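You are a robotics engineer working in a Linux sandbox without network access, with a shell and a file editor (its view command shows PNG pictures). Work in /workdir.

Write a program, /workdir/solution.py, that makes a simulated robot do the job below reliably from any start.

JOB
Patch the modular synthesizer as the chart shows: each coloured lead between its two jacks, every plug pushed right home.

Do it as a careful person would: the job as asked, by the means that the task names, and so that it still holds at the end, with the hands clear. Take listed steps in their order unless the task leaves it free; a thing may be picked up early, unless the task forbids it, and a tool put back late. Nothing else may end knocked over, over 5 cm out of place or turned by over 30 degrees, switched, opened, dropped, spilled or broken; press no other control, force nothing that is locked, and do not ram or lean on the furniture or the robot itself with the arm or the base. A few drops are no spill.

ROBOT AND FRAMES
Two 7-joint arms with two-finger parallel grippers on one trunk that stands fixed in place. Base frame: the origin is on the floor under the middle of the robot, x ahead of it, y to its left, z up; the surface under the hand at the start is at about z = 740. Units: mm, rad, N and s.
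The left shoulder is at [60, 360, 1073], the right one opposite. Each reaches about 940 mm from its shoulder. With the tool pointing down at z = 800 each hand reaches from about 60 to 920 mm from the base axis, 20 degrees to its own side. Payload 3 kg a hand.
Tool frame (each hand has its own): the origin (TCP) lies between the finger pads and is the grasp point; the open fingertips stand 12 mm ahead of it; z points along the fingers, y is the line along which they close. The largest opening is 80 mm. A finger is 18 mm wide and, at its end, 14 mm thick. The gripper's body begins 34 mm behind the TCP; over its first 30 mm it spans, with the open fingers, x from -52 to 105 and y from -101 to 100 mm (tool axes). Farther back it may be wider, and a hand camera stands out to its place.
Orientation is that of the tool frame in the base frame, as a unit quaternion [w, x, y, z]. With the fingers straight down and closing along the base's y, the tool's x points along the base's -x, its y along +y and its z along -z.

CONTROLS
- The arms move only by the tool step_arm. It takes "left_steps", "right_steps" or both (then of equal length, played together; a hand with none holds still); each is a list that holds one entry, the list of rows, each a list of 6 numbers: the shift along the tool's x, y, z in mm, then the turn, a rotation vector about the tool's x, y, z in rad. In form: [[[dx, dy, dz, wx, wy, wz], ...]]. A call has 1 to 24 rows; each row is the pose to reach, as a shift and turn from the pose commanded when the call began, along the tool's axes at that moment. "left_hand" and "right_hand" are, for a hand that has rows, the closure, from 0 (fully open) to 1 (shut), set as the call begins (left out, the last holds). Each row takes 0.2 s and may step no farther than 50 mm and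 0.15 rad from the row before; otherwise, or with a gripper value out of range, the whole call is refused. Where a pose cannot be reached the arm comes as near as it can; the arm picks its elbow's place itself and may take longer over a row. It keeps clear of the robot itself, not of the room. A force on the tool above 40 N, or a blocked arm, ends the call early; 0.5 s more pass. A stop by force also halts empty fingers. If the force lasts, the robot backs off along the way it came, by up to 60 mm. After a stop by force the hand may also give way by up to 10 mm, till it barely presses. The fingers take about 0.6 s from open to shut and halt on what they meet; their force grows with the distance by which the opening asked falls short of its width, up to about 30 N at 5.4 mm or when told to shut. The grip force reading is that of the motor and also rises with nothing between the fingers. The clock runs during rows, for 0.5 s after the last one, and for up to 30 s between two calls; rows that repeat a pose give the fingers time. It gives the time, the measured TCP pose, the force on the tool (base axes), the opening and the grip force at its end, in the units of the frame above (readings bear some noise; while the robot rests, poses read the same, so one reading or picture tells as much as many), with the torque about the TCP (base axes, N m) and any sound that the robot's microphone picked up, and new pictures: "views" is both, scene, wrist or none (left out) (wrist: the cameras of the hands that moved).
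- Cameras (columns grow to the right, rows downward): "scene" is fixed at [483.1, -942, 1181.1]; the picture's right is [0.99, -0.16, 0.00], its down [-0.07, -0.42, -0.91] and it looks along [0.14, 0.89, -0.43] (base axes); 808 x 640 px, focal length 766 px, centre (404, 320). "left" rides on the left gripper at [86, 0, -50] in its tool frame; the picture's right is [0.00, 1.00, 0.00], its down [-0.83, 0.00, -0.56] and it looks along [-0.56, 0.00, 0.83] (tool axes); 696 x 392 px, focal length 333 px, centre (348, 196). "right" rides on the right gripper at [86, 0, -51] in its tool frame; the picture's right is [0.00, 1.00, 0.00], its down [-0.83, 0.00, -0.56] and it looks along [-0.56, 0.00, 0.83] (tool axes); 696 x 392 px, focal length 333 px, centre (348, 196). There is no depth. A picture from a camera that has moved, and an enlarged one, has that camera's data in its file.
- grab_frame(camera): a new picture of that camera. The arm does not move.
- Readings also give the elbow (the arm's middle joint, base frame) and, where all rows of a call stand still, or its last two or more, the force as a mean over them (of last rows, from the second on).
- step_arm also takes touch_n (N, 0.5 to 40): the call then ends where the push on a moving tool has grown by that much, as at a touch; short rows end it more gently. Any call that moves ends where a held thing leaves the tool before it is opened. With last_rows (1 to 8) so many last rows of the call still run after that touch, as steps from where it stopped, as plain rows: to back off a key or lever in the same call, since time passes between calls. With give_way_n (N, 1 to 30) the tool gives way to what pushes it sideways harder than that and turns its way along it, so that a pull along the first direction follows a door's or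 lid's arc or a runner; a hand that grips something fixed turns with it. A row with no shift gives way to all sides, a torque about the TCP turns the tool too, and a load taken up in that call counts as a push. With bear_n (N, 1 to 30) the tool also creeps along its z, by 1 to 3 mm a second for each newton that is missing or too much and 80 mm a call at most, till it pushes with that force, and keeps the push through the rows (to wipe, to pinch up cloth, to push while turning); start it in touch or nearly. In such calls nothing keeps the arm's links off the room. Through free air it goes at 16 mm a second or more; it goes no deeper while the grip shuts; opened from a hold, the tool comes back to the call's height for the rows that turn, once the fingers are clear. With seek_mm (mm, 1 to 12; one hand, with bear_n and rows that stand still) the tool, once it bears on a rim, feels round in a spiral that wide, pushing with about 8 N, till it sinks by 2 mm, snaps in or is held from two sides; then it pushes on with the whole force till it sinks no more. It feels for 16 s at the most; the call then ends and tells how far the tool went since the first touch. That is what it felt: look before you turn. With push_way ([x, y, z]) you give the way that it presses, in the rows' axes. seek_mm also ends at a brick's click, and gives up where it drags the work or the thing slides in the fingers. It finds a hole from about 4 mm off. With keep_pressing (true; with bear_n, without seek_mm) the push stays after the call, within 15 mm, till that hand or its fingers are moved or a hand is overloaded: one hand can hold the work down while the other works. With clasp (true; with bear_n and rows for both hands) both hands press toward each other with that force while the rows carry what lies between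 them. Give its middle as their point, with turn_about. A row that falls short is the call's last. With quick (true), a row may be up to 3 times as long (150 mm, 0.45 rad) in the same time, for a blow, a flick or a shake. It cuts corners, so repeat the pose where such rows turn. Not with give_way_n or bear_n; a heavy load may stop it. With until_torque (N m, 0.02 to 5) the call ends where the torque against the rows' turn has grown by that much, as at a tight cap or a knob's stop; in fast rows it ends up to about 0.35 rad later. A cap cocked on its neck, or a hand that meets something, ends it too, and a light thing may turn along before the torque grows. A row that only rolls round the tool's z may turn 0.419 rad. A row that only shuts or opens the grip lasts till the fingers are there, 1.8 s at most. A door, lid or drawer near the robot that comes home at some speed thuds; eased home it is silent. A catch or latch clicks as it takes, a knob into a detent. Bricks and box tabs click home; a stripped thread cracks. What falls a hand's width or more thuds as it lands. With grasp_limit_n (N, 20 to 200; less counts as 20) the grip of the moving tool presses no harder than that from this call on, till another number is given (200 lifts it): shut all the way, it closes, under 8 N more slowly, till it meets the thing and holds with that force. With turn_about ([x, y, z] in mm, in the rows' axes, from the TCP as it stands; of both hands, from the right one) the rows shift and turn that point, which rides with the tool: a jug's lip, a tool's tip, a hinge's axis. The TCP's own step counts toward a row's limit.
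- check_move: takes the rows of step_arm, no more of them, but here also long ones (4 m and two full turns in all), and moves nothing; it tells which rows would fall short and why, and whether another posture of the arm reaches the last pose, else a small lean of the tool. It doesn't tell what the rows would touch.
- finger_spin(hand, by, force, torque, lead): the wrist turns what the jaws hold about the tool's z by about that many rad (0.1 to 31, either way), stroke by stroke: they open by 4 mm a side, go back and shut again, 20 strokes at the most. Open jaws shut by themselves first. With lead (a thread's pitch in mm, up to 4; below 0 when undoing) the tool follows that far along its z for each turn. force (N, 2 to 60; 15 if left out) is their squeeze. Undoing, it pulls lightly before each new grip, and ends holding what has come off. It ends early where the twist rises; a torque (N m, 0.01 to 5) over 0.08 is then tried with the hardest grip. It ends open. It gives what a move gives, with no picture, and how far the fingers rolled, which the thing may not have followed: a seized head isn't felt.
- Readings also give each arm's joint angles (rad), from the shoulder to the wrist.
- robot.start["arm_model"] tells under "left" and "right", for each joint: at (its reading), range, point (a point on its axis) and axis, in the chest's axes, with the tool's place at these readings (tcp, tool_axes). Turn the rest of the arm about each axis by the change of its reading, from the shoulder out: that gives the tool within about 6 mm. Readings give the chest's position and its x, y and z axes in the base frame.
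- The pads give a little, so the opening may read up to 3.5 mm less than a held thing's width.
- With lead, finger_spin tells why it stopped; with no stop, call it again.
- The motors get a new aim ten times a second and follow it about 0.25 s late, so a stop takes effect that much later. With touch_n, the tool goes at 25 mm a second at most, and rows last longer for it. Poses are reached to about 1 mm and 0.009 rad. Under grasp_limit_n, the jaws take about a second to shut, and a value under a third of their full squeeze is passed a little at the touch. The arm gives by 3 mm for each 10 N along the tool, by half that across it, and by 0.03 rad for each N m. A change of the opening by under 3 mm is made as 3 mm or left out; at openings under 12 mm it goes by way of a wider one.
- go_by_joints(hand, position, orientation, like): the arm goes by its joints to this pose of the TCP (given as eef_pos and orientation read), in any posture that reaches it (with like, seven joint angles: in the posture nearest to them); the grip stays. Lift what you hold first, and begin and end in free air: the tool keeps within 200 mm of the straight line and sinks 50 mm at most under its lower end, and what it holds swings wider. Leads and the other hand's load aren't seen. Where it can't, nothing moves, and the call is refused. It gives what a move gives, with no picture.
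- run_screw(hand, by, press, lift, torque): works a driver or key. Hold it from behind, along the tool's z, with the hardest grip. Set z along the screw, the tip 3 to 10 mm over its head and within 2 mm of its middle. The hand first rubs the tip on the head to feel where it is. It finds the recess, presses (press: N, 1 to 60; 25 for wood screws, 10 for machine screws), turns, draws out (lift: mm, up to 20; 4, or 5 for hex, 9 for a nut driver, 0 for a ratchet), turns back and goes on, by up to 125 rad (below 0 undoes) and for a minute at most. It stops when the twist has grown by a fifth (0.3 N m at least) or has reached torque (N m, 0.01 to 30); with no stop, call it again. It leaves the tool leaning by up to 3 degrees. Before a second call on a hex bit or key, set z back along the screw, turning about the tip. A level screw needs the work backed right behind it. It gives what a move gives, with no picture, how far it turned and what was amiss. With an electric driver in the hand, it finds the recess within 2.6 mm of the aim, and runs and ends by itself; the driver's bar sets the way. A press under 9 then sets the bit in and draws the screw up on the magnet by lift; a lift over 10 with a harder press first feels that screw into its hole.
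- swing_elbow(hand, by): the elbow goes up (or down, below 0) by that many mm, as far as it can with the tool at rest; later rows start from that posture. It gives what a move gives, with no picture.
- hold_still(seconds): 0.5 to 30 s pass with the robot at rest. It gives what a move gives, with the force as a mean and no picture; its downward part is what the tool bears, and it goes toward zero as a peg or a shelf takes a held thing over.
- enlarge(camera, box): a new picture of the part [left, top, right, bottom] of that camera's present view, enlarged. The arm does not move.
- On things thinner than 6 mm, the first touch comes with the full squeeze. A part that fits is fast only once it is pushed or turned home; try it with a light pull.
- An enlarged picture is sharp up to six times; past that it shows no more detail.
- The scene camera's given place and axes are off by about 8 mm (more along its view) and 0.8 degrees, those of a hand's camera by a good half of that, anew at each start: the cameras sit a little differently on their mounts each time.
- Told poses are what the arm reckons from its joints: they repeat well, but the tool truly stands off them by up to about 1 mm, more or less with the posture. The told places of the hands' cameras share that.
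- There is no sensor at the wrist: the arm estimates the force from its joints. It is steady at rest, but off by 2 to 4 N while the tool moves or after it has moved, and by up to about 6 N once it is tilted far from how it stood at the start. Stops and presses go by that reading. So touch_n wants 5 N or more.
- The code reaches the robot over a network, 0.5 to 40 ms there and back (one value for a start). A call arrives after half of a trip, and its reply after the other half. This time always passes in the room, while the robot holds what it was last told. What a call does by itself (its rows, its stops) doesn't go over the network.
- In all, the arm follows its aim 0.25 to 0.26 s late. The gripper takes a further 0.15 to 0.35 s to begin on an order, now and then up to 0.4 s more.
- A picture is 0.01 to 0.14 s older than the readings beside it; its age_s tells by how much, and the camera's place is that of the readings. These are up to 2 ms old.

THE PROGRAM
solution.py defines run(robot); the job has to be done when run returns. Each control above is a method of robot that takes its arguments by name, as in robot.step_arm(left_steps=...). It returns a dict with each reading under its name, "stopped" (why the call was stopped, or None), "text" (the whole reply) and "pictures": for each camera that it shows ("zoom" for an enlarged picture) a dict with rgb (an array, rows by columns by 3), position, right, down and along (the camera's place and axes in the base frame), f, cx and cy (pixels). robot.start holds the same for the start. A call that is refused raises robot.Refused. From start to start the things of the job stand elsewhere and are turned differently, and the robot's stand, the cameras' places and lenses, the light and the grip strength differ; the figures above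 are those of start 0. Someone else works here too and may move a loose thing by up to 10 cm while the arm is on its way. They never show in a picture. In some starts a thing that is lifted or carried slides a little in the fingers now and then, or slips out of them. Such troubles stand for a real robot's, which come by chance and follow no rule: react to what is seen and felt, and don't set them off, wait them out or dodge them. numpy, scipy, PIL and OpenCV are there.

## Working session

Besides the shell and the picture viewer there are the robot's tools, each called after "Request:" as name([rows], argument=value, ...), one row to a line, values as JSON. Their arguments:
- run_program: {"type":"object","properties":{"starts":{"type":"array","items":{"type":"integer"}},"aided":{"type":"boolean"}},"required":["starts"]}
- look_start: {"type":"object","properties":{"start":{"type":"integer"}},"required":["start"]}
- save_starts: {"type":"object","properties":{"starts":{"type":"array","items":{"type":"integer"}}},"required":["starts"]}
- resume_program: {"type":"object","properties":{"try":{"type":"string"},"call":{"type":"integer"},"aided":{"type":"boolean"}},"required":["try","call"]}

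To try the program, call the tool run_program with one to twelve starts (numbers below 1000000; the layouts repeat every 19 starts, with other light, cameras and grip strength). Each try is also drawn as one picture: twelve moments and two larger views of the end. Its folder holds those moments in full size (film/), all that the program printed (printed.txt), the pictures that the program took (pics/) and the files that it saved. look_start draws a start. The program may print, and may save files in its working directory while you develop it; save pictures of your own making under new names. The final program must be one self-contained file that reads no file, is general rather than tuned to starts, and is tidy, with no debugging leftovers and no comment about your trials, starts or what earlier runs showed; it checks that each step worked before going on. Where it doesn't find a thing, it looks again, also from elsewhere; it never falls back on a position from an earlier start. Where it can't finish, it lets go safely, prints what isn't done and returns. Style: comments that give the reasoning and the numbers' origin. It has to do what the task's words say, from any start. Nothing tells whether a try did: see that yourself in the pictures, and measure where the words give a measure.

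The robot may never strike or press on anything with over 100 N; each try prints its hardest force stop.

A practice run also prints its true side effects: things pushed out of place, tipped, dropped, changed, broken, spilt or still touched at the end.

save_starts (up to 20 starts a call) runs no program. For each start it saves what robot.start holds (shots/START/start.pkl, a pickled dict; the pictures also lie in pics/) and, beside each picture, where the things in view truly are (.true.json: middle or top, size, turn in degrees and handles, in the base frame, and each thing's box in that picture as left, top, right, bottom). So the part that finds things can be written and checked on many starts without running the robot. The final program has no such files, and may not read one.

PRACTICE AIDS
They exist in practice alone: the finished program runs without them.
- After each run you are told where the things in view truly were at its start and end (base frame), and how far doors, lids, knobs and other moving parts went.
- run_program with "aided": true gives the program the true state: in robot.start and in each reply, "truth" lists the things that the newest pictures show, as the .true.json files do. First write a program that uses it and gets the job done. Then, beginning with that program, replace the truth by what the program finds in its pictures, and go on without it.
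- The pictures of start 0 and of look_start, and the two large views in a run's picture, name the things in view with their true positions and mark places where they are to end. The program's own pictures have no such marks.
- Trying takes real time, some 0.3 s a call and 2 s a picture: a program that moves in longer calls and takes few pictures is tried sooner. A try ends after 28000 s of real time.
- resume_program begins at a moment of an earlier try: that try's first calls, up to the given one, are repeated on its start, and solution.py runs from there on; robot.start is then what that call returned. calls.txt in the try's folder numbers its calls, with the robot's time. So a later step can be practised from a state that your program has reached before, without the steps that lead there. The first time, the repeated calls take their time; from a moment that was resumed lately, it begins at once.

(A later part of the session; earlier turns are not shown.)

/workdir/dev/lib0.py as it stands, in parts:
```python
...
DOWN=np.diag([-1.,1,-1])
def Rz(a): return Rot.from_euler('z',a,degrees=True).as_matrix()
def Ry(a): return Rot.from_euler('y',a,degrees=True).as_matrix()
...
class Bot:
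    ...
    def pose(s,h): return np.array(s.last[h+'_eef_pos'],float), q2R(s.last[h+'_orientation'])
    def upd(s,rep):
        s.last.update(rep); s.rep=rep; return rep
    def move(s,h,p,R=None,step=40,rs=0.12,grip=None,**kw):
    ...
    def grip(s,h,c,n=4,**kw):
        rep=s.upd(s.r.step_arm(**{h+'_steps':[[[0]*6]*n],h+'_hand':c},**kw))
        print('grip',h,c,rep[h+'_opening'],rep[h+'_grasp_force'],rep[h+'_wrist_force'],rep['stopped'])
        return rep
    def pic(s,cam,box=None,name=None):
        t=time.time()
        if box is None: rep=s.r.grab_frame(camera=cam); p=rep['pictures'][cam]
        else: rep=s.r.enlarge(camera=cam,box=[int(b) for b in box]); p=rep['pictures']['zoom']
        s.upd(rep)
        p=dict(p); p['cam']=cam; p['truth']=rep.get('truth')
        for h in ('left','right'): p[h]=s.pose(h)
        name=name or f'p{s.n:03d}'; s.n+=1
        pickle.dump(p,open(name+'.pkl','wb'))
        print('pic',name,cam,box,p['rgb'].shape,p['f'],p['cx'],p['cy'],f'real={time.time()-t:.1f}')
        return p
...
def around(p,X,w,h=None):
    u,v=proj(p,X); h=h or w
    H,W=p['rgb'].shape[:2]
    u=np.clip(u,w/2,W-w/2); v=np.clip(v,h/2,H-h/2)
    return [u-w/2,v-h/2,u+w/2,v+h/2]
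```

View /workdir/runs/002_start0/pics/004_right.png

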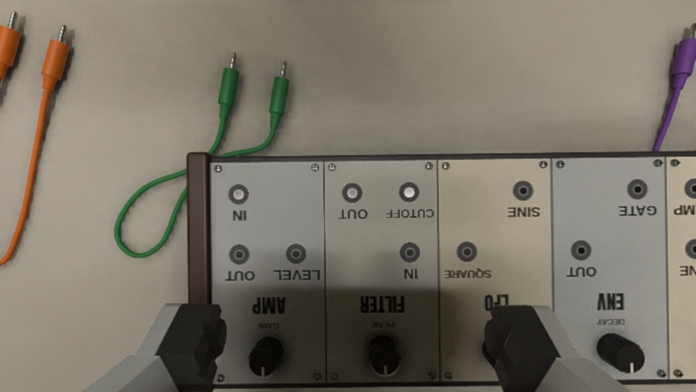

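View /workdir/runs/002_start0/pics/005_zoom.png

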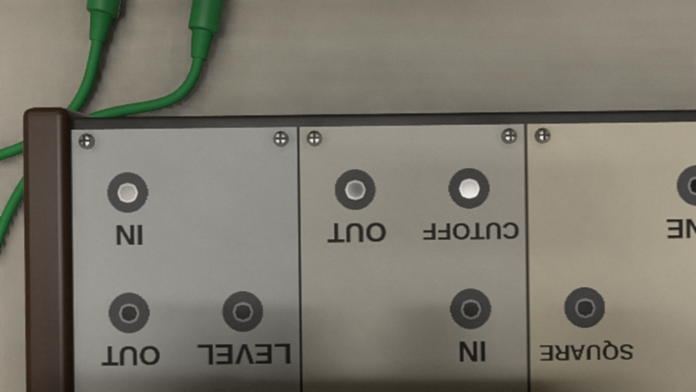

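View /workdir/runs/002_start0/film.png

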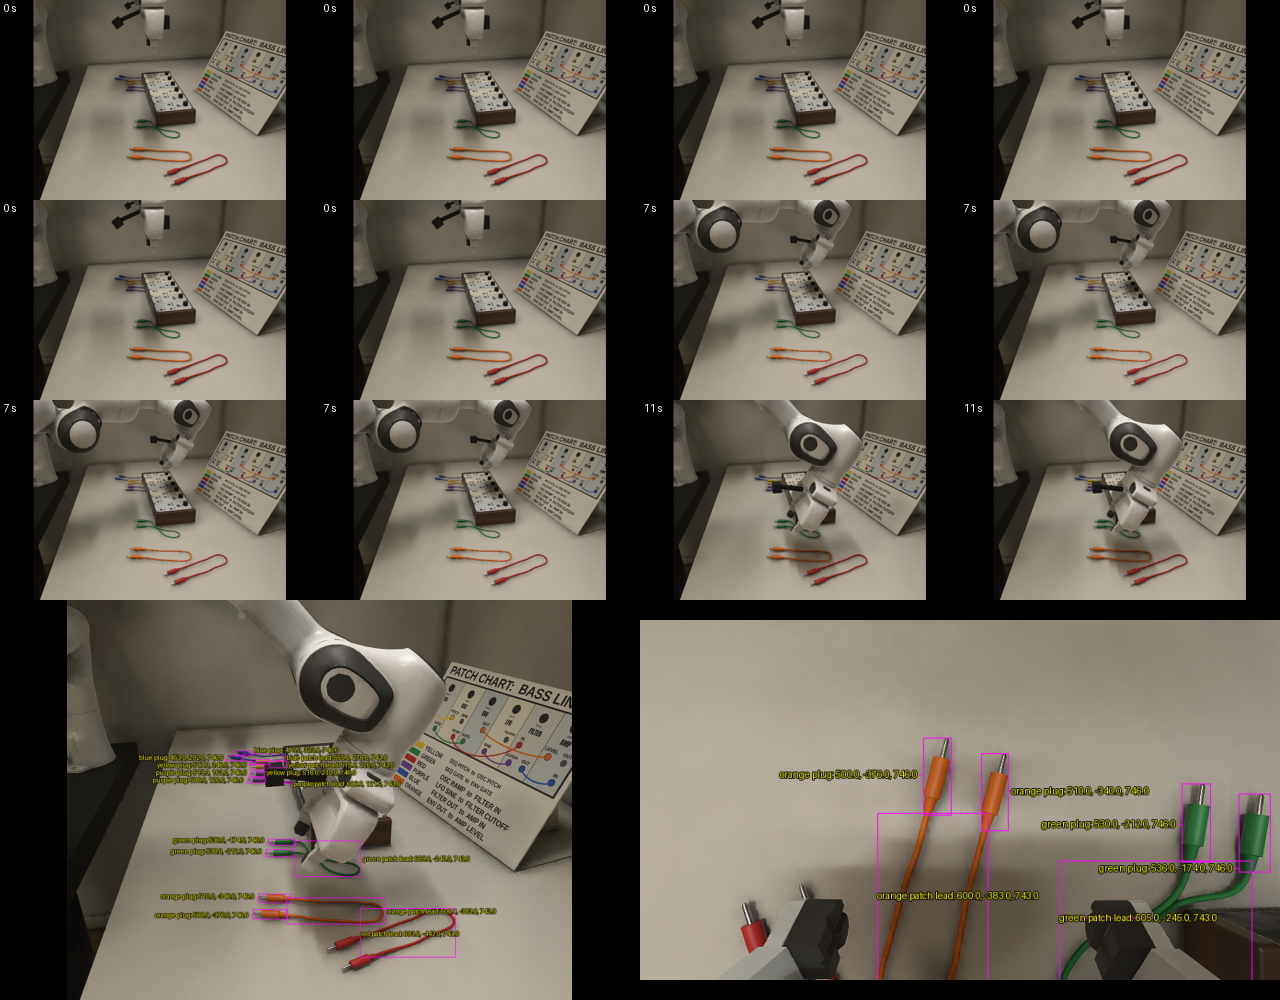

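```bash
cd /workdir; sed -i "s/for h in ('left','right'): p\[h\]=s.pose(h)/for h in ('left','right'): p['pose_'+h]=s.pose(h)/" dev/lib0.py
cat > dev/e1.py <<'EOF'
def run(robot):
    b=Bot(robot)
    sc=b.pic('scene')
    Rc=Ry(34)@DOWN
    b.move('right',[500,-400,1100],DOWN)
    for y in (0,120):
        b.move('left',[640,y,900],Rc)
        p=b.pic('left')
        b.pic('left',[174,98,522,294])
    b.move('left',[520,330,900],Ry(15)@DOWN)
    p=b.pic('left')
    b.move('left',[500,400,1100],DOWN)
    for y in (-20,-130):
        b.move('right',[640,y,900],Rc)
        p=b.pic('right')
        b.pic('right',[174,98,522,294])
    b.move('right',[560,-360,850],Rc)
    p=b.pic('right')
    b.pic('right',around(p,[510,-340,746],116,116))
    b.move('right',[510,-340,800],Rz(-15)@Ry(45)@DOWN)
    p=b.pic('right')
    b.pic('scene')
    b.pic('scene',around(sc,[560,-340,830],300))
    d=Rz(-15)@np.array([-1,0,0])
    b.move('right',np.array([510,-340,770]),Rz(-15)@Ry(45)@DOWN,grip=0.7)
    b.move('right',np.array([510,-340,745]),Rz(-15)@Ry(45)@DOWN,step=3,touch_n=6)
    print(b.rep['text'])
    b.pic('scene',around(sc,[560,-340,800],300))
    p=b.pic('right')
    b.pic('scene',around(sc,[510,-340,750],135))
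    b.move('right',b.pose('right')[0]+[0,0,20],Rz(-15)@Ry(45)@DOWN)
    b.move('right',[500,-340,900],DOWN)
    b.pic('scene',around(sc,[500,-340,950],300))
    b.pic('scene',around(sc,[500,-340,900],135))
    b.move('right',[500,-340,900],Rz(90)@DOWN)
    b.pic('scene',around(sc,[500,-340,950],300))
    b.pic('scene',around(sc,[500,-340,900],135))
    b.pic('scene',around(sc,[600,-170,760],135))
EOF
cat dev/lib0.py dev/e1.py > solution.py
```

```text
(no output)
```

Request:
run_program(starts=[0], aided=true)

```text
start 0: the program ran to its end; ended at 27 s after 37 calls; force stops 0; side effects: none; picture: runs/003_start0/film.png
truly, at the start (base frame, mm): blue patch lead middle [555.0, 276.0, 743.0]; blue plug middle [475.0, 323.0, 746.0], turned 56.0 degrees; blue plug middle [453.0, 292.0, 746.0], turned 56.0 degrees; yellow patch lead middle [615.0, 226.0, 743.0]; yellow plug middle [517.0, 248.0, 746.0], turned 88.0 degrees; yellow plug middle [516.0, 210.0, 746.0], turned 88.0 degrees; purple patch lead middle [606.0, 121.0, 743.0]; purple plug middle [515.0, 163.0, 746.0], turned 76.0 degrees; purple plug middle [506.0, 126.0, 746.0], turned 76.0 degrees; green patch lead middle [605.0, -245.0, 743.0]; green plug middle [536.0, -174.0, 746.0], turned 81.0 degrees; green plug middle [530.0, -212.0, 746.0], turned 81.0 degrees; orange patch lead middle [600.0, -383.0, 743.0]; orange plug middle [510.0, -340.0, 746.0], turned 75.0 degrees; orange plug middle [500.0, -376.0, 746.0], turned 75.0 degrees; red patch lead middle [693.0, -442.0, 743.0]
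truly, at the end (base frame, mm): blue patch lead middle [555.0, 276.0, 743.0]; blue plug middle [475.0, 323.0, 746.0], turned 56.0 degrees; blue plug middle [453.0, 292.0, 746.0], turned 56.0 degrees; yellow patch lead middle [615.0, 226.0, 743.0]; yellow plug middle [517.0, 248.0, 746.0], turned 88.0 degrees; yellow plug middle [516.0, 210.0, 746.0], turned 88.0 degrees; purple patch lead middle [606.0, 121.0, 743.0]; purple plug middle [515.0, 163.0, 746.0], turned 76.0 degrees; purple plug middle [506.0, 126.0, 746.0], turned 76.0 degrees; green patch lead middle [605.0, -245.0, 743.0]; green plug middle [536.0, -174.0, 746.0], turned 81.0 degrees; green plug middle [530.0, -212.0, 746.0], turned 81.0 degrees; orange patch lead middle [600.0, -383.0, 743.0]; orange plug middle [510.0, -340.0, 746.0], turned 75.0 degrees; orange plug middle [500.0, -376.0, 746.0], turned 75.0 degrees; red patch lead middle [693.0, -442.0, 743.0]
t_orientation: [-0.38, 0.122, 0.916, 0.048]
right_wrist_force: [3.3, 0.4, -0.3]
right_ft_torque: [0.04, 0.34, 0.27]
right_opening: 23.9
right_grasp_force: 0.1
right_joint angles: [-0.031, 0.714, 0.009, 1.916, 0.168, 1.286, 0.131]
right_elbow: [329.0, -368.0, 1257.9]
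right joints allow a turn about the tool's z of: [2.443, -4.538]
chest position: [0.0, -0.1, 1072.9]
chest axes: [[1.0, 0.0, 0.0], [0.0, 1.0, 0.0], [0.0, 0.0, 1.0]]
stopped in row 8 (right hand): the force on the tool changed by as much as was asked; the commanded pose now lies on the row's line, as far along as the tool got
pic p015 scene [np.float64(234.59646434528935), np.float64(263.78205596812387), np.float64(534.5964643452894), np.float64(563.7820559681238)] (640, 808, 3) 1633.7 446.7 121.6 real=0.7
pic p016 right None (392, 696, 3) 333.4 348.0 196.0 real=0.5
pic p017 scene [np.float64(265.33417206093645), np.float64(395.7392639294068), np.float64(400.33417206093645), np.float64(530.7392639294068)] (640, 808, 3) 3630.4 743.0 -355.6 real=0.7
move right t=21.0 real=1.2 err=[ 0.3 -0.4 -0.1] [ 0.19 -0.07 -0.13] F=[0.7, 1.3, -2.0] T=[-0.05, 0.32, 0.21] op=23.9 gf=0.0 q=[-0.035, 0.67, 0.01, 1.932, 0.169, 1.314, 0.127] stop=None
move right t=22.9 real=2.8 err=[-0.5  0.5  0. ] [ 0.11 -0.11  0.46] F=[1.7, 0.3, -3.4] T=[0.07, 0.21, 0.04] op=23.9 gf=0.1 q=[0.033, -0.01, 0.014, 2.597, 0.002, 0.552, 0.038] stop=None
pic p018 scene [np.float64(161.36699241753627), np.float64(116.40734666863295), np.float64(461.36699241753627), np.float64(416.40734666863295)] (640, 808, 3) 1633.7 602.4 435.2 real=0.9
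pic p019 scene [np.float64(246.84960079334462), np.float64(253.13776085435535), np.float64(381.8496007933446), np.float64(388.13776085435535)] (640, 808, 3) 3630.4 833.0 317.6 real=0.7
move right t=26.4 real=3.9 err=[ 0.  -0.2 -0.2] [0.08 0.08 0.08] F=[1.4, 1.0, -1.6] T=[-0.04, 0.23, 0.12] op=23.9 gf=0.1 q=[0.04, -0.007, 0.005, 2.594, 0.0, 0.559, -1.527] stop=None
pic p020 scene [np.float64(161.36699241753627), np.float64(116.40734666863295), np.float64(461.36699241753627), np.float64(416.40734666863295)] (640, 808, 3) 1633.7 602.4 435.2 real=0.7
pic p021 scene [np.float64(246.84960079334462), np.float64(253.13776085435535), np.float64(381.8496007933446), np.float64(388.13776085435535)] (640, 808, 3) 3630.4 833.0 317.6 real=0.6
pic p022 scene [np.float64(332.1365263267629), np.float64(295.0834887452739), np.float64(467.1365263267629), np.float64(430.0834887452739)] (640, 808, 3) 3630.4 425.3 118.5 real=0.6
```

```bash
cd /workdir; cut -c1-260 runs/003_start0/printed.txt | grep -v "^pic" | head -60; cat > dev/mont.py <<'EOF'
import sys,pickle,numpy as np
from PIL import Image,ImageDraw
def load(f):
    if f.endswith('.pkl'): return Image.fromarray(np.asarray(pickle.load(open(f,'rb'))['rgb']))
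    return Image.open(f).convert('RGB')
out=sys.argv[1]; cols=int(sys.argv[2]); sc=float(sys.argv[3]); fs=sys.argv[4:]
ims=[load(f) for f in fs]
ims=[i.resize((int(i.width*sc),int(i.height*sc)),Image.LANCZOS) for i in ims]
w=max(i.width for i in ims); rows=[ims[i:i+cols] for i in range(0,len(ims),cols)]
H=sum(max(i.height for i in r) for r in rows)
M=Image.new('RGB',(w*cols,H)); y=0;k=0
for r in rows:
    for j,i in enumerate(r):
        M.paste(i,(j*w,y)); ImageDraw.Draw(M).text((j*w+3,y+3),fs[k].split('/')[-1],fill=(255,255,0));k+=1
    y+=max(i.height for i in r)
M.save(out)
EOF
cd runs/003_start0; python3 ../../dev/mont.py ../../dev/a.png 2 1 p015.pkl p017.pkl p018.pkl p021.pkl;  python3 ../../dev/mont.py ../../dev/b.png 2 1 p011.pkl p016.pkl p001.pkl p003.pkl
```

```text
move right t=1.6 real=1.7 err=[-0.3 -0.4  0.2] [ 0.23 -0.23  0.11] F=[1.1, -0.4, -1.3] T=[0.11, 0.2, 0.1] op=80.1 gf=0.1 q=[0.021, -0.347, -0.105, 2.363, -0.035, 1.122, -0.065] stop=None
move left t=3.8 real=2.5 err=[ 0.  -0.9  0.3] [ 0.03 -0.03  0.11] F=[1.0, 1.0, 1.4] T=[-0.21, -0.1, 0.32] op=80.1 gf=0.1 q=[0.372, 1.075, 0.216, 0.817, 0.096, 1.782, 0.524] stop=None
move left t=5.2 real=1.6 err=[-0.1  0.6 -1.1] [-0.11 -0.03  0.03] F=[1.4, -0.8, 1.1] T=[0.02, -0.11, 0.12] op=80.1 gf=0.0 q=[0.209, 0.815, 0.175, 1.272, 0.077, 1.621, 0.349] stop=None
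move left t=7.2 real=2.5 err=[0.1 0.4 1.3] [-0.04 -0.18 -0.34] F=[1.7, 1.0, 2.5] T=[-0.05, -0.17, 0.11] op=80.1 gf=0.1 q=[-0.002, 0.141, 0.061, 2.334, 0.009, 0.927, 0.047] stop=None
move left t=9.0 real=1.8 err=[0.8 0.1 0.2] [0.   0.23 0.46] F=[0.0, 1.2, 0.0] T=[-0.19, -0.03, -0.07] op=80.1 gf=0.1 q=[-0.068, -0.337, -0.021, 2.353, -0.009, 1.131, -0.075] stop=None
move right t=11.9 real=3.8 err=[-0.4 -0.5 -0.8] [-0.36  0.19 -0.01] F=[2.4, -0.7, -0.8] T=[0.09, 0.33, -0.06] op=80.1 gf=0.0 q=[0.361, 1.011, 0.171, 0.927, 0.12, 1.747, 0.483] stop=None
move right t=13.2 real=1.9 err=[-0.9  0.7  0.2] [0.36 0.08 0.01] F=[2.9, 1.4, -2.7] T=[-0.03, 0.45, 0.07] op=80.1 gf=0.1 q=[0.225, 0.798, 0.133, 1.293, 0.101, 1.618, 0.319] stop=None
move right t=15.2 real=2.5 err=[ 0.3 -0.8 -0.5] [0.36 0.08 0.01] F=[3.1, 0.2, -2.8] T=[-0.07, 0.55, 0.07] op=80.1 gf=0.0 q=[-0.007, 0.522, 0.003, 1.902, 0.002, 1.311, -0.005] stop=None
move right t=16.5 real=1.5 err=[0.4 0.4 0.1] [-0.41 -0.25 -0.02] F=[1.9, 1.5, -0.8] T=[0.03, 0.33, 0.22] op=80.1 gf=0.0 q=[-0.03, 0.613, 0.007, 1.948, 0.164, 1.351, 0.143] stop=None
move right t=18.0 real=1.8 err=[ 0.5 -0.4 -0.4] [ 0.21  0.03 -0.13] F=[1.3, -0.3, -0.9] T=[0.08, 0.16, 0.09] op=23.9 gf=0.0 q=[-0.035, 0.682, 0.01, 1.925, 0.169, 1.309, 0.126] stop=None
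move right t=20.1 real=2.8 err=[-0.2  0.   9.9] [-0.26  0.1  -0.06] F=[3.3, 0.4, -0.3] T=[0.04, 0.34, 0.27] op=23.9 gf=0.1 q=[-0.031, 0.714, 0.009, 1.916, 0.168, 1.286, 0.131] stop=stopped in row 8 (right hand): the force on the tool changed by as much as was 
time_s: 20.1
left_eef_pos: [501.3, 399.8, 1100.0]
left_orientation: [-0.003, -0.002, 1.0, 0.001]
left_wrist_force: [1.7, 1.1, 1.8]
left_ft_torque: [-0.15, 0.17, 0.1]
left_opening: 80.1
left_grasp_force: 0.1
left_joint angles: [-0.066, -0.335, -0.021, 2.351, -0.009, 1.129, -0.079]
left_elbow: [34.2, 359.9, 1399.1]
right_eef_pos: [509.8, -340.0, 754.9]
right_orientation: [-0.38, 0.122, 0.916, 0.048]
right_wrist_force: [3.3, 0.4, -0.3]
right_ft_torque: [0.04, 0.34, 0.27]
right_opening: 23.9
right_grasp_force: 0.1
right_joint angles: [-0.031, 0.714, 0.009, 1.916, 0.168, 1.286, 0.131]
right_elbow: [329.0, -368.0, 1257.9]
right joints allow a turn about the tool's z of: [2.443, -4.538]
chest position: [0.0, -0.1, 1072.9]
chest axes: [[1.0, 0.0, 0.0], [0.0, 1.0, 0.0], [0.0, 0.0, 1.0]]
stopped in row 8 (right hand): the force on the tool changed by as much as was asked; the commanded pose now lies on the row's line, as far along as the tool got
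move right t=21.0 real=1.2 err=[ 0.3 -0.4 -0.1] [ 0.19 -0.07 -0.13] F=[0.7, 1.3, -2.0] T=[-0.05, 0.32, 0.21] op=23.9 gf=0.0 q=[-0.035, 0.67, 0.01, 1.932, 0.169, 1.314, 0.127] stop=None
move right t=22.9 real=2.8 err=[-0.5  0.5  0. ] [ 0.11 -0.11  0.46] F=[1.7, 0.3, -3.4] T=[0.07, 0.21, 0.04] op=23.9 gf=0.1 q=[0.033, -0.01, 0.014, 2.597, 0.002, 0.552, 0.038] stop=None
move right t=26.4 real=3.9 err=[ 0.  -0.2 -0.2] [0.08 0.08 0.08] F=[1.4, 1.0, -1.6] T=[-0.04, 0.23, 0.12] op=23.9 gf=0.1 q=[0.04, -0.007, 0.005, 2.594, 0.0, 0.559, -1.527] stop=None
```

View /workdir/dev/a.png

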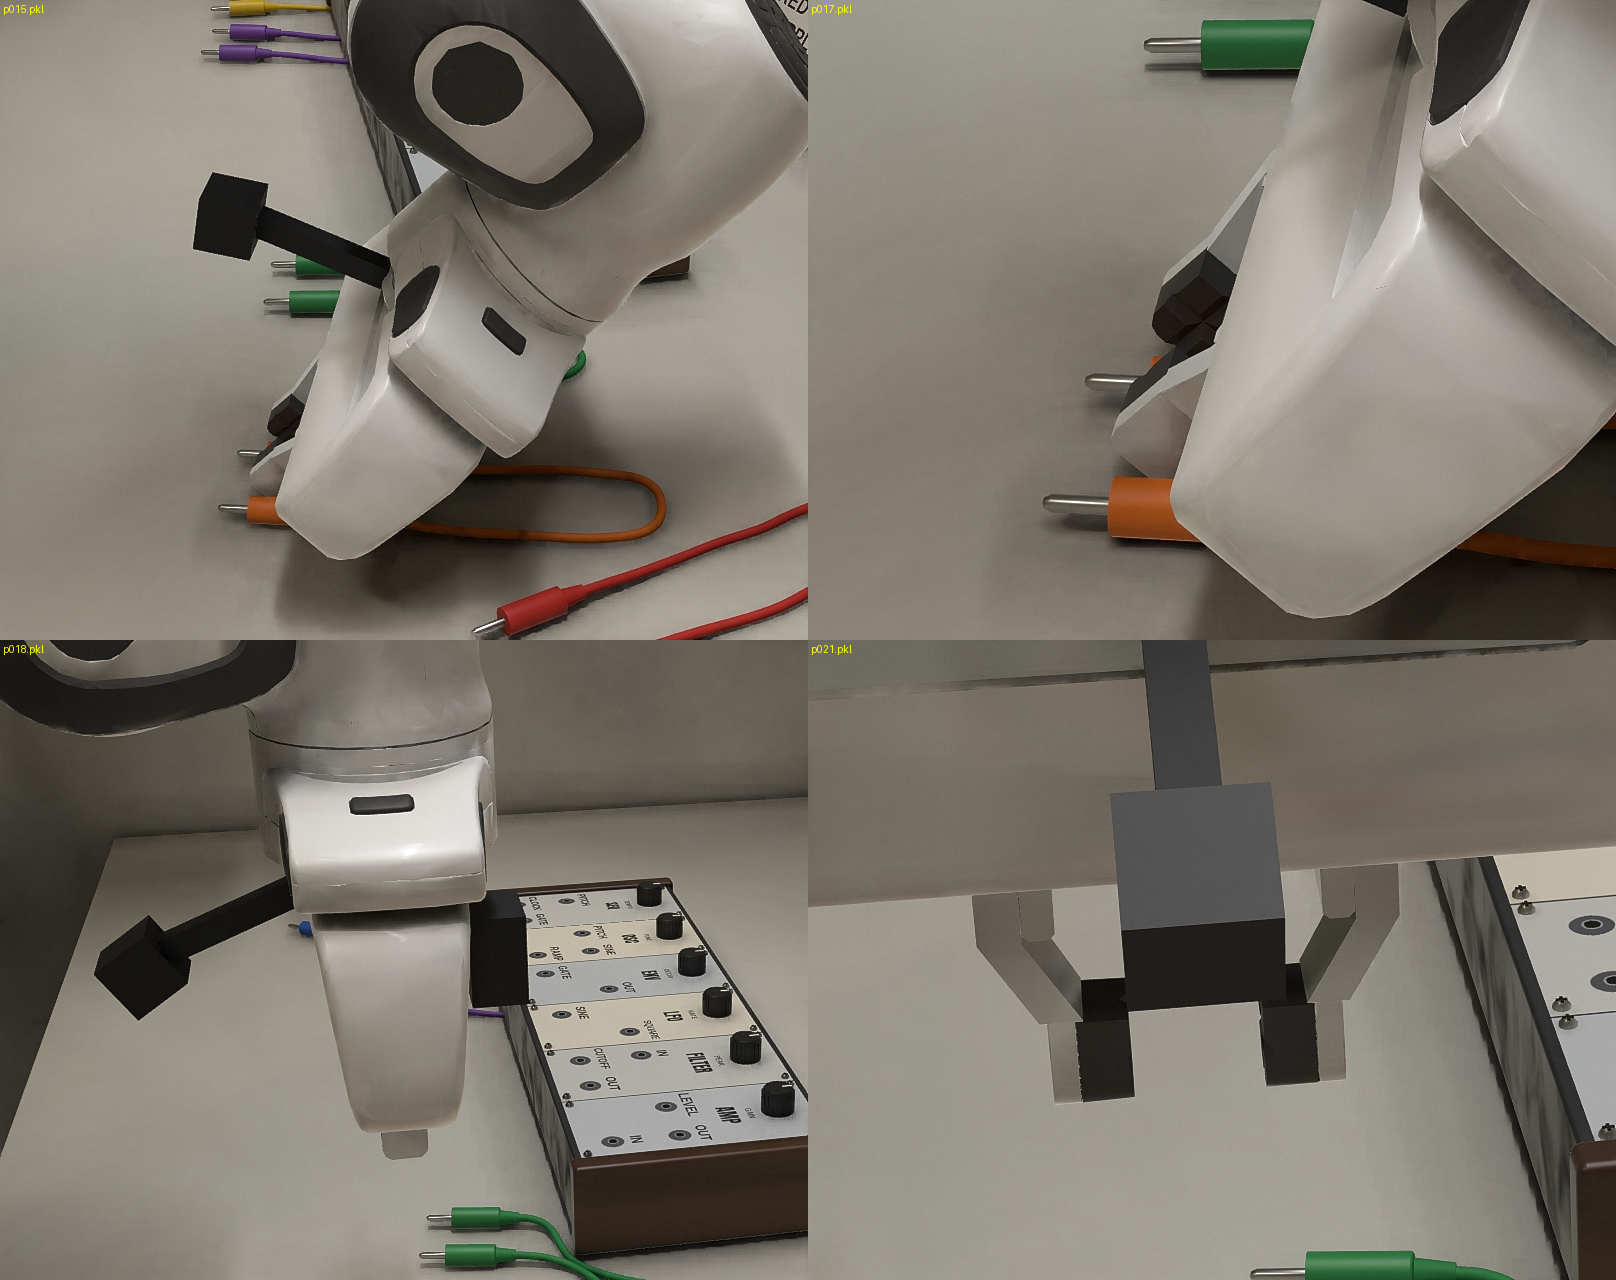

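View /workdir/dev/b.png

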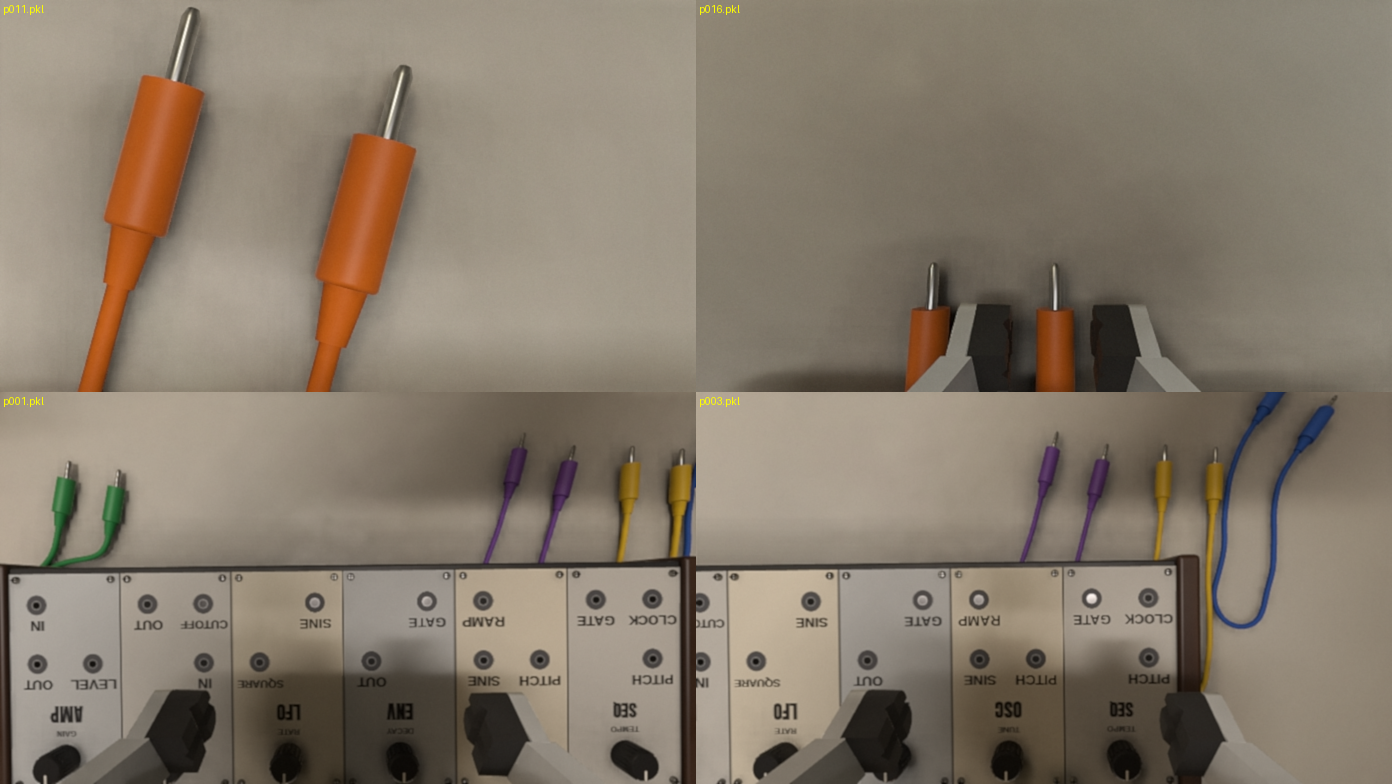

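```bash
cd /workdir; cat > dev/ba0.py <<'EOF'
import pickle,numpy as np,cv2
from scipy.optimize import least_squares
from scipy.spatial.transform import Rotation as Rot
np.set_printoptions(precision=2, suppress=True, linewidth=160)
def rings(p,z=790):
    g=cv2.cvtColor(np.asarray(p['rgb']),cv2.COLOR_RGB2GRAY).astype(np.float32)
    dist=(p['position'][2]-z)/-p['along'][2]; s=p['f']/dist
    r=6.2*s; R=int(r*1.35)+1
    yy,xx=np.mgrid[-R:R+1,-R:R+1]; rr=np.hypot(xx,yy)
    t=np.clip(rr-r+.5,0,1).astype(np.float32); m=((rr>r*.6)&(rr<=R)).astype(np.float32)
    c=cv2.matchTemplate(g,t,cv2.TM_CCOEFF_NORMED,mask=m); c[~np.isfinite(c)]=0
    mx=cv2.dilate(c,np.ones((15,15)))
    out=[]
    for y,x in zip(*np.nonzero((c==mx)&(c>0.85))):
        if 0<y<c.shape[0]-1 and 0<x<c.shape[1]-1:
            dx=.5*(c[y,x-1]-c[y,x+1])/(c[y,x-1]-2*c[y,x]+c[y,x+1]); dy=.5*(c[y-1,x]-c[y+1,x])/(c[y-1,x]-2*c[y,x]+c[y+1,x])
            out.append((x+dx+R+.5,y+dy+R+.5))
    return np.array(out)
def ray(p,uv):
    return p['along']+np.outer((uv[:,0]-p['cx'])/p['f'],p['right'])+np.outer((uv[:,1]-p['cy'])/p['f'],p['down'])
ps=[pickle.load(open(f'runs/003_start0/p{i:03d}.pkl','rb')) for i in (1,2,3,4,6,7,8,9)]
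obs=[];pts=[]
for k,p in enumerate(ps):
    for a in ('position','right','down','along'): p[a]=np.array(p[a])
    uv=rings(p); d=ray(p,uv); X=p['position']+d*((790-p['position'][2])/d[:,2])[:,None]
    print(p['cam'],p['position'],len(uv))
    for u,x in zip(uv,X):
        j=[i for i,q in enumerate(pts) if np.linalg.norm(q-x)<15]
        if not j: pts.append(x); j=[len(pts)-1]
        obs.append((k,j[0],u))
pts=np.array(pts)
def res(v):
    P=v[13:].reshape(-1,2); out=[]
    for k,j,u in obs:
        p=ps[k]; o=0 if p['cam']=='left' else 6
        C=np.stack([p['right'],p['down'],p['along']],1)
        x=Rot.from_rotvec(v[o+3:o+6]).inv().apply(C.T@(np.array([*P[j],v[12]])-p['position'])-v[o:o+3])
        out+=list((np.array([p['cx'],p['cy']])+p['f']*x[:2]/x[2]-u)*333/p['f']/0.3)
    return np.concatenate([out,v[0:3]/3,v[3:6]/.006,v[6:9]/3,v[9:12]/.006])
r=least_squares(res,np.concatenate([np.zeros(12),[790],pts[:,:2].ravel()]))
print(r.x[:13],np.degrees(r.x[3:6]),np.degrees(r.x[9:12]),np.std(r.fun[:-12])*.3)
P=r.x[13:].reshape(-1,2); 
for q in P[np.argsort(P[:,1])]: print(q)
EOF
python3 dev/ba0.py
```

```text
left [596.4  -1.6 989.8] 16
left [596.3  -1.4 989.5] 8
left [596.1 120.6 989.4] 10
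left [596.  121.  989.7] 7
right [596.1 -19.9 989.2] 12
right [596.  -19.5 989. ] 4
right [ 596. -130.  990.] 7
right [ 596.  -130.7  990.1] 4
[  2.86  -1.34  -0.84   0.    -0.    -0.01  -3.78  -1.23   3.49   0.01  -0.    -0.01 787.8 ] [ 0.11 -0.21 -0.4 ] [ 0.6  -0.03 -0.3 ] 0.38340528829268034
[ 607.82 -189.83]
[ 643.49 -188.68]
[ 642.87 -154.72]
[ 606.47 -121.81]
[605.77 -87.74]
[641.76 -86.76]
[641.28 -53.19]
[604.35 -19.6 ]
[639.93  15.12]
[603.09  48.58]
[602.45  82.75]
[638.67  83.39]
[638.06 117.45]
[601.16 151.1 ]
[600.63 185.33]
[636.94 185.79]
```

```bash
cd /workdir; cat > dev/e2.py <<'EOF'
def plugs(b,col):
    out=[t for t in b.rep.get('truth',[]) if t['name']==col+' plug']
    for t in out: print('   TRUTH',t['name'],t['centre'],t['yaw'],t['tilt'])
    return out
def jack(row,v):
    return Rz(1.08)@np.array([36.*row,v,0])+[604.2,-2.3,788]
def run(robot):
    b=Bot(robot); H='right'
    sc=b.pic('scene')
    b.move('left',[500,300,1000],DOWN)
    Rp=Rz(-15)@Ry(45)@DOWN; d=Rz(-15)@np.array([-1,0,0]); c=np.array([510,-340,746.])-7*d
    b.move(H,[c[0],c[1],850],Rp,grip=0.7)
    b.move(H,[c[0],c[1],765],Rp)
    b.move(H,[c[0],c[1],748],Rp,step=2,touch_n=6)
    b.move(H,b.pose(H)[0]+[0,0,1.0],Rp)
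    b.grip(H,1.0,6)
    b.pic(H); b.pic(H,[290,236,406,392])
    b.move(H,[c[0],c[1],820],Rp,step=20)
    b.pic('scene'); plugs(b,'orange')
    Ri=Ry(-45)@DOWN
    b.move(H,[c[0],c[1]+60,880],Ri,step=20)
    b.pic('scene'); plugs(b,'orange')
    b.pic(H); b.pic(H,[290,236,406,392])
    J=jack(1,-153)
    T=J+[-10.4,0,19+13]
    b.move(H,T+[0,0,60],Ri,step=20)
    b.pic('scene'); plugs(b,'orange')
    b.pic(H)
    b.move(H,T+[0,0,6],Ri,step=20)
    b.move(H,T+[0,0,6],Ri,step=20)
    b.pic('scene'); plugs(b,'orange')
    b.pic(H)
    b.pic('scene',around(sc,J+[0,0,20],135))
    for k in range(14):
        b.move(H,b.pose(H)[0]+[0,0,-2],Ri)
        r=b.upd(robot.hold_still(seconds=0.5))
        print('     z',b.pose(H)[0]-T,r['right_wrist_force'],r['right_ft_torque'],r.get('sound'))
        if k%3==2: b.pic('scene',around(sc,J+[0,0,20],135)); plugs(b,'orange')
        if r['right_wrist_force'][2]>25: break
    print(b.rep['text'])
    b.pic('scene',around(sc,J+[0,0,20],135)); plugs(b,'orange')
    b.grip(H,0.75,5)
    p,R=b.pose(H)
    b.move(H,p-60*R[:,2],R,step=15)
    b.move(H,[450,-400,1000],DOWN)
    b.pic('scene'); plugs(b,'orange')
    b.pic('scene',around(sc,J+[0,0,20],135))
EOF
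cat dev/lib0.py dev/e2.py > solution.py; sed -i "s/print('pic',name,cam,box,p\['rgb'\].shape,p\['f'\],p\['cx'\],p\['cy'\],f'real={time.time()-t:.1f}')/print('pic',name,cam)/" dev/lib0.py solution.py
```

```text
(no output)
```

Request:
run_program(starts=[0], aided=true)

```text
start 0: the program ran to its end; ended at 44 s after 50 calls; force stops 0; side effects: none; picture: runs/004_start0/film.png
truly, at the start (base frame, mm): blue patch lead middle [555.0, 276.0, 743.0]; blue plug middle [475.0, 323.0, 746.0], turned 56.0 degrees; blue plug middle [453.0, 292.0, 746.0], turned 56.0 degrees; yellow patch lead middle [615.0, 226.0, 743.0]; yellow plug middle [517.0, 248.0, 746.0], turned 88.0 degrees; yellow plug middle [516.0, 210.0, 746.0], turned 88.0 degrees; purple patch lead middle [606.0, 121.0, 743.0]; purple plug middle [515.0, 163.0, 746.0], turned 76.0 degrees; purple plug middle [506.0, 126.0, 746.0], turned 76.0 degrees; green patch lead middle [605.0, -245.0, 743.0]; green plug middle [536.0, -174.0, 746.0], turned 81.0 degrees; green plug middle [530.0, -212.0, 746.0], turned 81.0 degrees; orange patch lead middle [600.0, -383.0, 743.0]; orange plug middle [510.0, -340.0, 746.0], turned 75.0 degrees; orange plug middle [500.0, -376.0, 746.0], turned 75.0 degrees; red patch lead middle [693.0, -442.0, 743.0]
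truly, at the end (base frame, mm): blue patch lead middle [555.0, 276.0, 743.0]; blue plug middle [475.0, 323.0, 746.0], turned 56.0 degrees; blue plug middle [453.0, 292.0, 746.0], turned 56.0 degrees; yellow patch lead middle [615.0, 226.0, 743.0]; yellow plug middle [517.0, 248.0, 746.0], turned 88.0 degrees; yellow plug middle [516.0, 210.0, 746.0], turned 88.0 degrees; purple patch lead middle [606.0, 121.0, 743.0]; purple plug middle [515.0, 163.0, 746.0], turned 76.0 degrees; purple plug middle [506.0, 126.0, 746.0], turned 76.0 degrees; green patch lead middle [605.0, -245.0, 743.0]; green plug middle [536.0, -174.0, 746.0], turned 81.0 degrees; green plug middle [530.0, -212.0, 746.0], turned 81.0 degrees; orange patch lead middle [701.0, -245.0, 768.0]; orange plug middle [645.0, -163.0, 801.0], turned 69.0 degrees; orange plug middle [590.0, -280.0, 746.0], turned 104.0 degrees; red patch lead middle [693.0, -442.0, 743.0]
truly, parts that move: amplifier gain knob turns from 0 (shut) to 270 (open) degrees: 135 at the start, 135 to 135 on the way, 135 at the end; filter peak knob turns from 0 (shut) to 270 (open) degrees: 135 at the start, 135 to 135 on the way, 135 at the end
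t=26.7 real=1.8 err=[ 0.  -0.1  2. ] [ 0.04 -0.28 -0.11] F=[-1.6, 1.3, 13.7] T=[-0.04, -0.27, 0.07] op=9.9 gf=30.1 q=[1.623, 1.251, -1.093, 2.073, 2.292, 0.347, -1.014] stop=None
     z [-0.28 -0.01  3.5 ] [-1.5, 1.1, 13.6] [-0.04, -0.25, 0.06] None
move right t=28.5 real=2.5 err=[ 0.1 -0.1  2. ] [ 0.34 -0.03 -0.23] F=[-1.5, 0.3, 17.3] T=[0.01, -0.36, 0.08] op=9.9 gf=29.7 q=[1.62, 1.246, -1.089, 2.073, 2.283, 0.347, -1.009] stop=None
     z [-0.18 -0.11  3.5 ] [-0.9, 0.5, 17.0] [0.01, -0.37, 0.08] None
move right t=30.3 real=2.2 err=[ 0.  -0.1  1.9] [-0.19 -0.18  0.17] F=[-1.8, 0.0, 22.4] T=[0.09, -0.37, 0.16] op=9.9 gf=29.6 q=[1.623, 1.253, -1.093, 2.073, 2.29, 0.349, -1.018] stop=None
     z [-0.18 -0.31  3.4 ] [-1.7, -0.1, 22.4] [0.11, -0.36, 0.16] None
pic p013 scene
   TRUTH orange plug [642.0, -155.0, 817.0] 91.0 0
   TRUTH orange plug [589.0, -281.0, 749.0] 133.0 72
move right t=32.1 real=2.4 err=[ 0.1 -0.3  0.5] [ 0.04 -0.18 -0.11] F=[0.0, -0.2, 24.1] T=[0.11, -0.32, 0.16] op=9.9 gf=29.7 q=[1.62, 1.255, -1.089, 2.072, 2.293, 0.349, -1.016] stop=None
     z [-0.08 -0.61  1.9 ] [0.4, -0.2, 23.7] [0.11, -0.32, 0.17] None
move right t=34.0 real=3.0 err=[0.2 0.5 0. ] [-0.04  0.33  0.11] F=[-0.9, 1.4, 22.8] T=[0.0, -0.32, 0.0] op=10.1 gf=30.1 q=[1.614, 1.25, -1.084, 2.068, 2.279, 0.351, -1.011] stop=None
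     z [ 0.22 -0.11 -0.4 ] [-0.6, 1.6, 21.5] [0.01, -0.36, -0.03] None
move right t=35.8 real=2.8 err=[-0.5 -0.2  0.7] [ 0.34 -0.18  0.39] F=[0.8, 1.7, 23.6] T=[-0.01, -0.29, -0.08] op=10.1 gf=29.6 q=[1.621, 1.265, -1.091, 2.072, 2.313, 0.361, -1.028] stop=None
     z [ 0.02 -0.21 -1.9 ] [0.0, 1.9, 25.3] [-0.01, -0.29, -0.04] None
pic p014 scene
   TRUTH orange plug [643.0, -155.0, 817.0] 94.0 1
   TRUTH orange plug [589.0, -281.0, 749.0] 133.0 72
4.74 times; it has an f, cx and cy of its own
pic p015 scene
   TRUTH orange plug [643.0, -155.0, 817.0] 94.0 1
   TRUTH orange plug [589.0, -281.0, 749.0] 133.0 72
grip right 0.75 20.0 0.1 [-1.3, -0.1, 0.0] None
move right t=40.7 real=1.8 err=[  0.45   0.36 -10.31] [0.1  0.83 0.04] F=[-0.1, -0.6, 0.0] T=[0.06, -0.08, 0.0] op=20.0 gf=0.0 q=[1.745, 1.136, -1.133, 2.22, 2.255, 0.33, -1.028] stop=None
move right t=43.8 real=4.0 err=[1.3 1.1 1.8] [-0.46  0.    0.23] F=[2.0, 2.0, -2.3] T=[-0.16, 0.28, 0.0] op=20.0 gf=0.1 q=[1.92, 0.794, -2.051, 2.604, 0.771, 1.117, -0.693] stop=None
pic p016 scene
   TRUTH orange plug [645.0, -163.0, 801.0] 69.0 72
   TRUTH orange plug [590.0, -280.0, 746.0] 104.0 87
pic p017 scene
```

```bash
cd /workdir/runs/004_start0; cut -c1-200 printed.txt | head -60; python3 ../../dev/mont.py ../../dev/a.png 3 0.66 p003.pkl p004.pkl p007.pkl p009.pkl p011.pkl p015.pkl p016.pkl p002.pkl p006.pkl p008.pkl p010.pkl
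```

```text
pic p000 scene
move left t=1.4 real=1.7 err=[-0.2  0.3 -0.6] [-0.23 -0.23  0.  ] F=[2.3, -1.8, -0.3] T=[0.2, 0.14, 0.15] op=80.1 gf=0.1 q=[0.087, -0.216, 0.047, 2.512, 0.017, 0.843, 0.122] stop=None
move right t=3.4 real=2.4 err=[ 0.14 -0.09 -0.3 ] [0.16 0.19 0.01] F=[1.9, 1.7, -1.0] T=[-0.08, 0.37, 0.19] op=23.9 gf=0.1 q=[-0.003, 0.529, -0.03, 1.932, 0.178, 1.459, 0.133] stop=None
move right t=4.5 real=1.7 err=[ 0.84 -0.69  0.6 ] [-0.46 -0.14  0.13] F=[1.7, 1.1, 1.3] T=[-0.03, 0.15, 0.29] op=23.9 gf=0.0 q=[0.0, 0.705, -0.026, 1.894, 0.182, 1.316, 0.117] stop=None
move right t=6.7 real=3.0 err=[ 0.04 -0.29  7.1 ] [ 0.1  -0.32  0.02] F=[2.4, 0.4, -0.8] T=[0.05, 0.4, 0.22] op=23.9 gf=0.3 q=[-0.003, 0.726, -0.023, 1.892, 0.187, 1.297, 0.108] stop=stopped in row 8 
move right t=7.4 real=1.1 err=[-0.5  0.2 -0.3] [0.1  0.2  0.16] F=[2.1, 1.5, -1.5] T=[0.01, 0.38, 0.27] op=23.9 gf=0.2 q=[-0.005, 0.728, -0.023, 1.887, 0.187, 1.307, 0.108] stop=None
grip right 1.0 9.9 29.9 [2.0, 1.5, -1.6] None
pic p001 right
pic p002 right
move right t=11.0 real=4.3 err=[-0.16 -0.29 -0.2 ] [ 0.08  0.1  -0.46] F=[2.0, 1.4, -2.4] T=[0.12, 0.42, 0.12] op=9.9 gf=29.7 q=[-0.007, 0.586, -0.026, 1.929, 0.185, 1.403, 0.129] stop=None
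pic p003 scene
   TRUTH orange plug [510.0, -341.0, 810.0] 75.0 90
   TRUTH orange plug [499.0, -379.0, 746.0] 77.0 90
move right t=16.0 real=16.9 err=[-0.36  0.51 -0.4 ] [ 0.02 -0.18  0.26] F=[-1.2, 0.0, -1.8] T=[-0.1, -0.24, -0.02] op=9.9 gf=30.0 q=[1.916, 1.108, -1.333, 2.634, 2.443, 0.579, -1.321] stop=None
pic p004 scene
   TRUTH orange plug [526.0, -282.0, 873.0] 91.0 0
   TRUTH orange plug [496.0, -372.0, 759.0] 139.0 41
pic p005 right
pic p006 right
move right t=18.5 real=7.7 err=[ 0.72 -0.41 -0.1 ] [-0.11  0.08 -0.04] F=[-1.3, -0.5, -1.8] T=[-0.11, -0.25, -0.07] op=9.9 gf=30.0 q=[1.655, 1.11, -1.155, 2.131, 2.107, 0.321, -0.956] stop=None
pic p007 scene
   TRUTH orange plug [643.0, -155.0, 873.0] 91.0 1
   TRUTH orange plug [572.0, -295.0, 756.0] 139.0 53
pic p008 right
move right t=19.7 real=4.2 err=[-0.18 -0.01  0.3 ] [ 0.   -0.03  0.  ] F=[-0.6, 1.0, -0.3] T=[-0.16, -0.18, -0.07] op=9.9 gf=29.7 q=[1.623, 1.241, -1.094, 2.077, 2.274, 0.347, -1.011] stop=None
move right t=20.5 real=2.8 err=[-0.48 -0.11 -1.  ] [ 0.   -0.03  0.  ] F=[-0.6, 0.9, 0.7] T=[-0.12, -0.07, -0.02] op=9.9 gf=30.1 q=[1.623, 1.243, -1.093, 2.077, 2.276, 0.347, -1.011] stop=None
pic p009 scene
   TRUTH orange plug [642.0, -155.0, 819.0] 91.0 1
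   TRUTH orange plug [589.0, -281.0, 749.0] 133.0 72
pic p010 right
pic p011 scene
move right t=21.4 real=2.2 err=[0.3 0.1 0.8] [ 0.   -0.03  0.  ] F=[-1.3, 1.0, -0.3] T=[-0.15, -0.13, -0.02] op=9.9 gf=30.0 q=[1.621, 1.246, -1.091, 2.075, 2.278, 0.347, -1.011] stop=None
     z [-0.18 -0.01  3.8 ] [-1.2, 0.8, -0.2] [-0.14, -0.13, 0.0] None
move right t=23.1 real=1.7 err=[0.  0.1 1.7] [ 0.   -0.03  0.  ] F=[-1.2, 0.6, 3.7] T=[-0.06, -0.18, 0.05] op=9.9 gf=30.0 q=[1.623, 1.25, -1.091, 2.073, 2.285, 0.347, -1.012] stop=None
     z [-0.18  0.09  3.5 ] [-1.2, 0.5, 3.8] [-0.05, -0.18, 0.07] None
move right t=24.9 real=1.8 err=[-0.1  0.   2. ] [-0.11 -0.28 -0.04] F=[-1.4, 0.9, 9.0] T=[-0.04, -0.23, 0.06] op=9.9 gf=29.3 q=[1.625, 1.253, -1.093, 2.073, 2.29, 0.347, -1.014] stop=None
     z [-0.28  0.09  3.5 ] [-1.4, 1.0, 9.2] [-0.05, -0.22, 0.06] None
pic p012 scene
   TRUTH orange plug [642.0, -155.0, 817.0] 91.0 0
   TRUTH orange plug [589.0, -281.0, 749.0] 133.0 72
move right t=26.7 real=1.8 err=[ 0.  -0.1  2. ] [ 0.04 -0.28 -0.11] F=[-1.6, 1.3, 13.7] T=[-0.04, -0.27, 0.07] op=9.9 gf=30.1 q=[1.623, 1.251, -1.093, 2.073, 2.292, 0.347, -1.014] stop=None
     z [-0.28 -0.01  3.5 ] [-1.5, 1.1, 13.6] [-0.04, -0.25, 0.06] None
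move right t=28.5 real=2.5 err=[ 0.1 -0.1  2. ] [ 0.34 -0.03 -0.23] F=[-1.5, 0.3, 17.3] T=[0.01, -0.36, 0.08] op=9.9 gf=29.7 q=[1.62, 1.246, -1.089, 2.073, 2.283, 0.347, -1.009] stop=None
     z [-0.18 -0.11  3.5 ] [-0.9, 0.5, 17.0] [0.01, -0.37, 0.08] None
move right t=30.3 real=2.2 err=[ 0.  -0.1  1.9] [-0.19 -0.18  0.17] F=[-1.8, 0.0, 22.4] T=[0.09, -0.37, 0.16] op=9.9 gf=29.6 q=[1.623, 1.253, -1.093, 2.073, 2.29, 0.349, -1.018] stop=None
     z [-0.18 -0.31  3.4 ] [-1.7, -0.1, 22.4] [0.11, -0.36, 0.16] None
pic p013 scene
   TRUTH orange plug [642.0, -155.0, 817.0] 91.0 0
   TRUTH orange plug [589.0, -281.0, 749.0] 133.0 72
move right t=32.1 real=2.4 err=[ 0.1 -0.3  0.5] [ 0.04 -0.18 -0.11] F=[0.0, -0.2, 24.1] T=[0.11, -0.32, 0.16] op=9.9 gf=29.7 q=[1.62, 1.255, -1.089, 2.072, 2.293, 0.349, -1.016] stop=None
     z [-0.08 -0.61  1.9 ] [0.4, -0.2, 23.7] [0.11, -0.32, 0.17] None
move right t=34.0 real=3.0 err=[0.2 0.5 0. ] [-0.04  0.33  0.11] F=[-0.9, 1.4, 22.8] T=[0.0, -0.32, 0.0] op=10.1 gf=30.1 q=[1.614, 1.25, -1.084, 2.068, 2.279, 0.351, -1.011] stop=None
     z [ 0.22 -0.11 -0.4 ] [-0.6, 1.6, 21.5] [0.01, -0.36, -0.03] None
move right t=35.8 real=2.8 err=[-0.5 -0.2  0.7] [ 0.34 -0.18  0.39] F=[0.8, 1.7, 23.6] T=[-0.01, -0.29, -0.08] op=10.1 gf=29.6 q=[1.621, 1.265, -1.091, 2.072, 2.313, 0.361, -1.028] stop=None
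     z [ 0.02 -0.21 -1.9 ] [0.0, 1.9, 25.3] [-0.01, -0.29, -0.04] None
pic p014 scene
   TRUTH orange plug [643.0, -155.0, 817.0] 94.0 1
   TRUTH orange plug [589.0, -281.0, 749.0] 133.0 72
4.74 times; it has an f, cx and cy of its own
pic p015 scene
```

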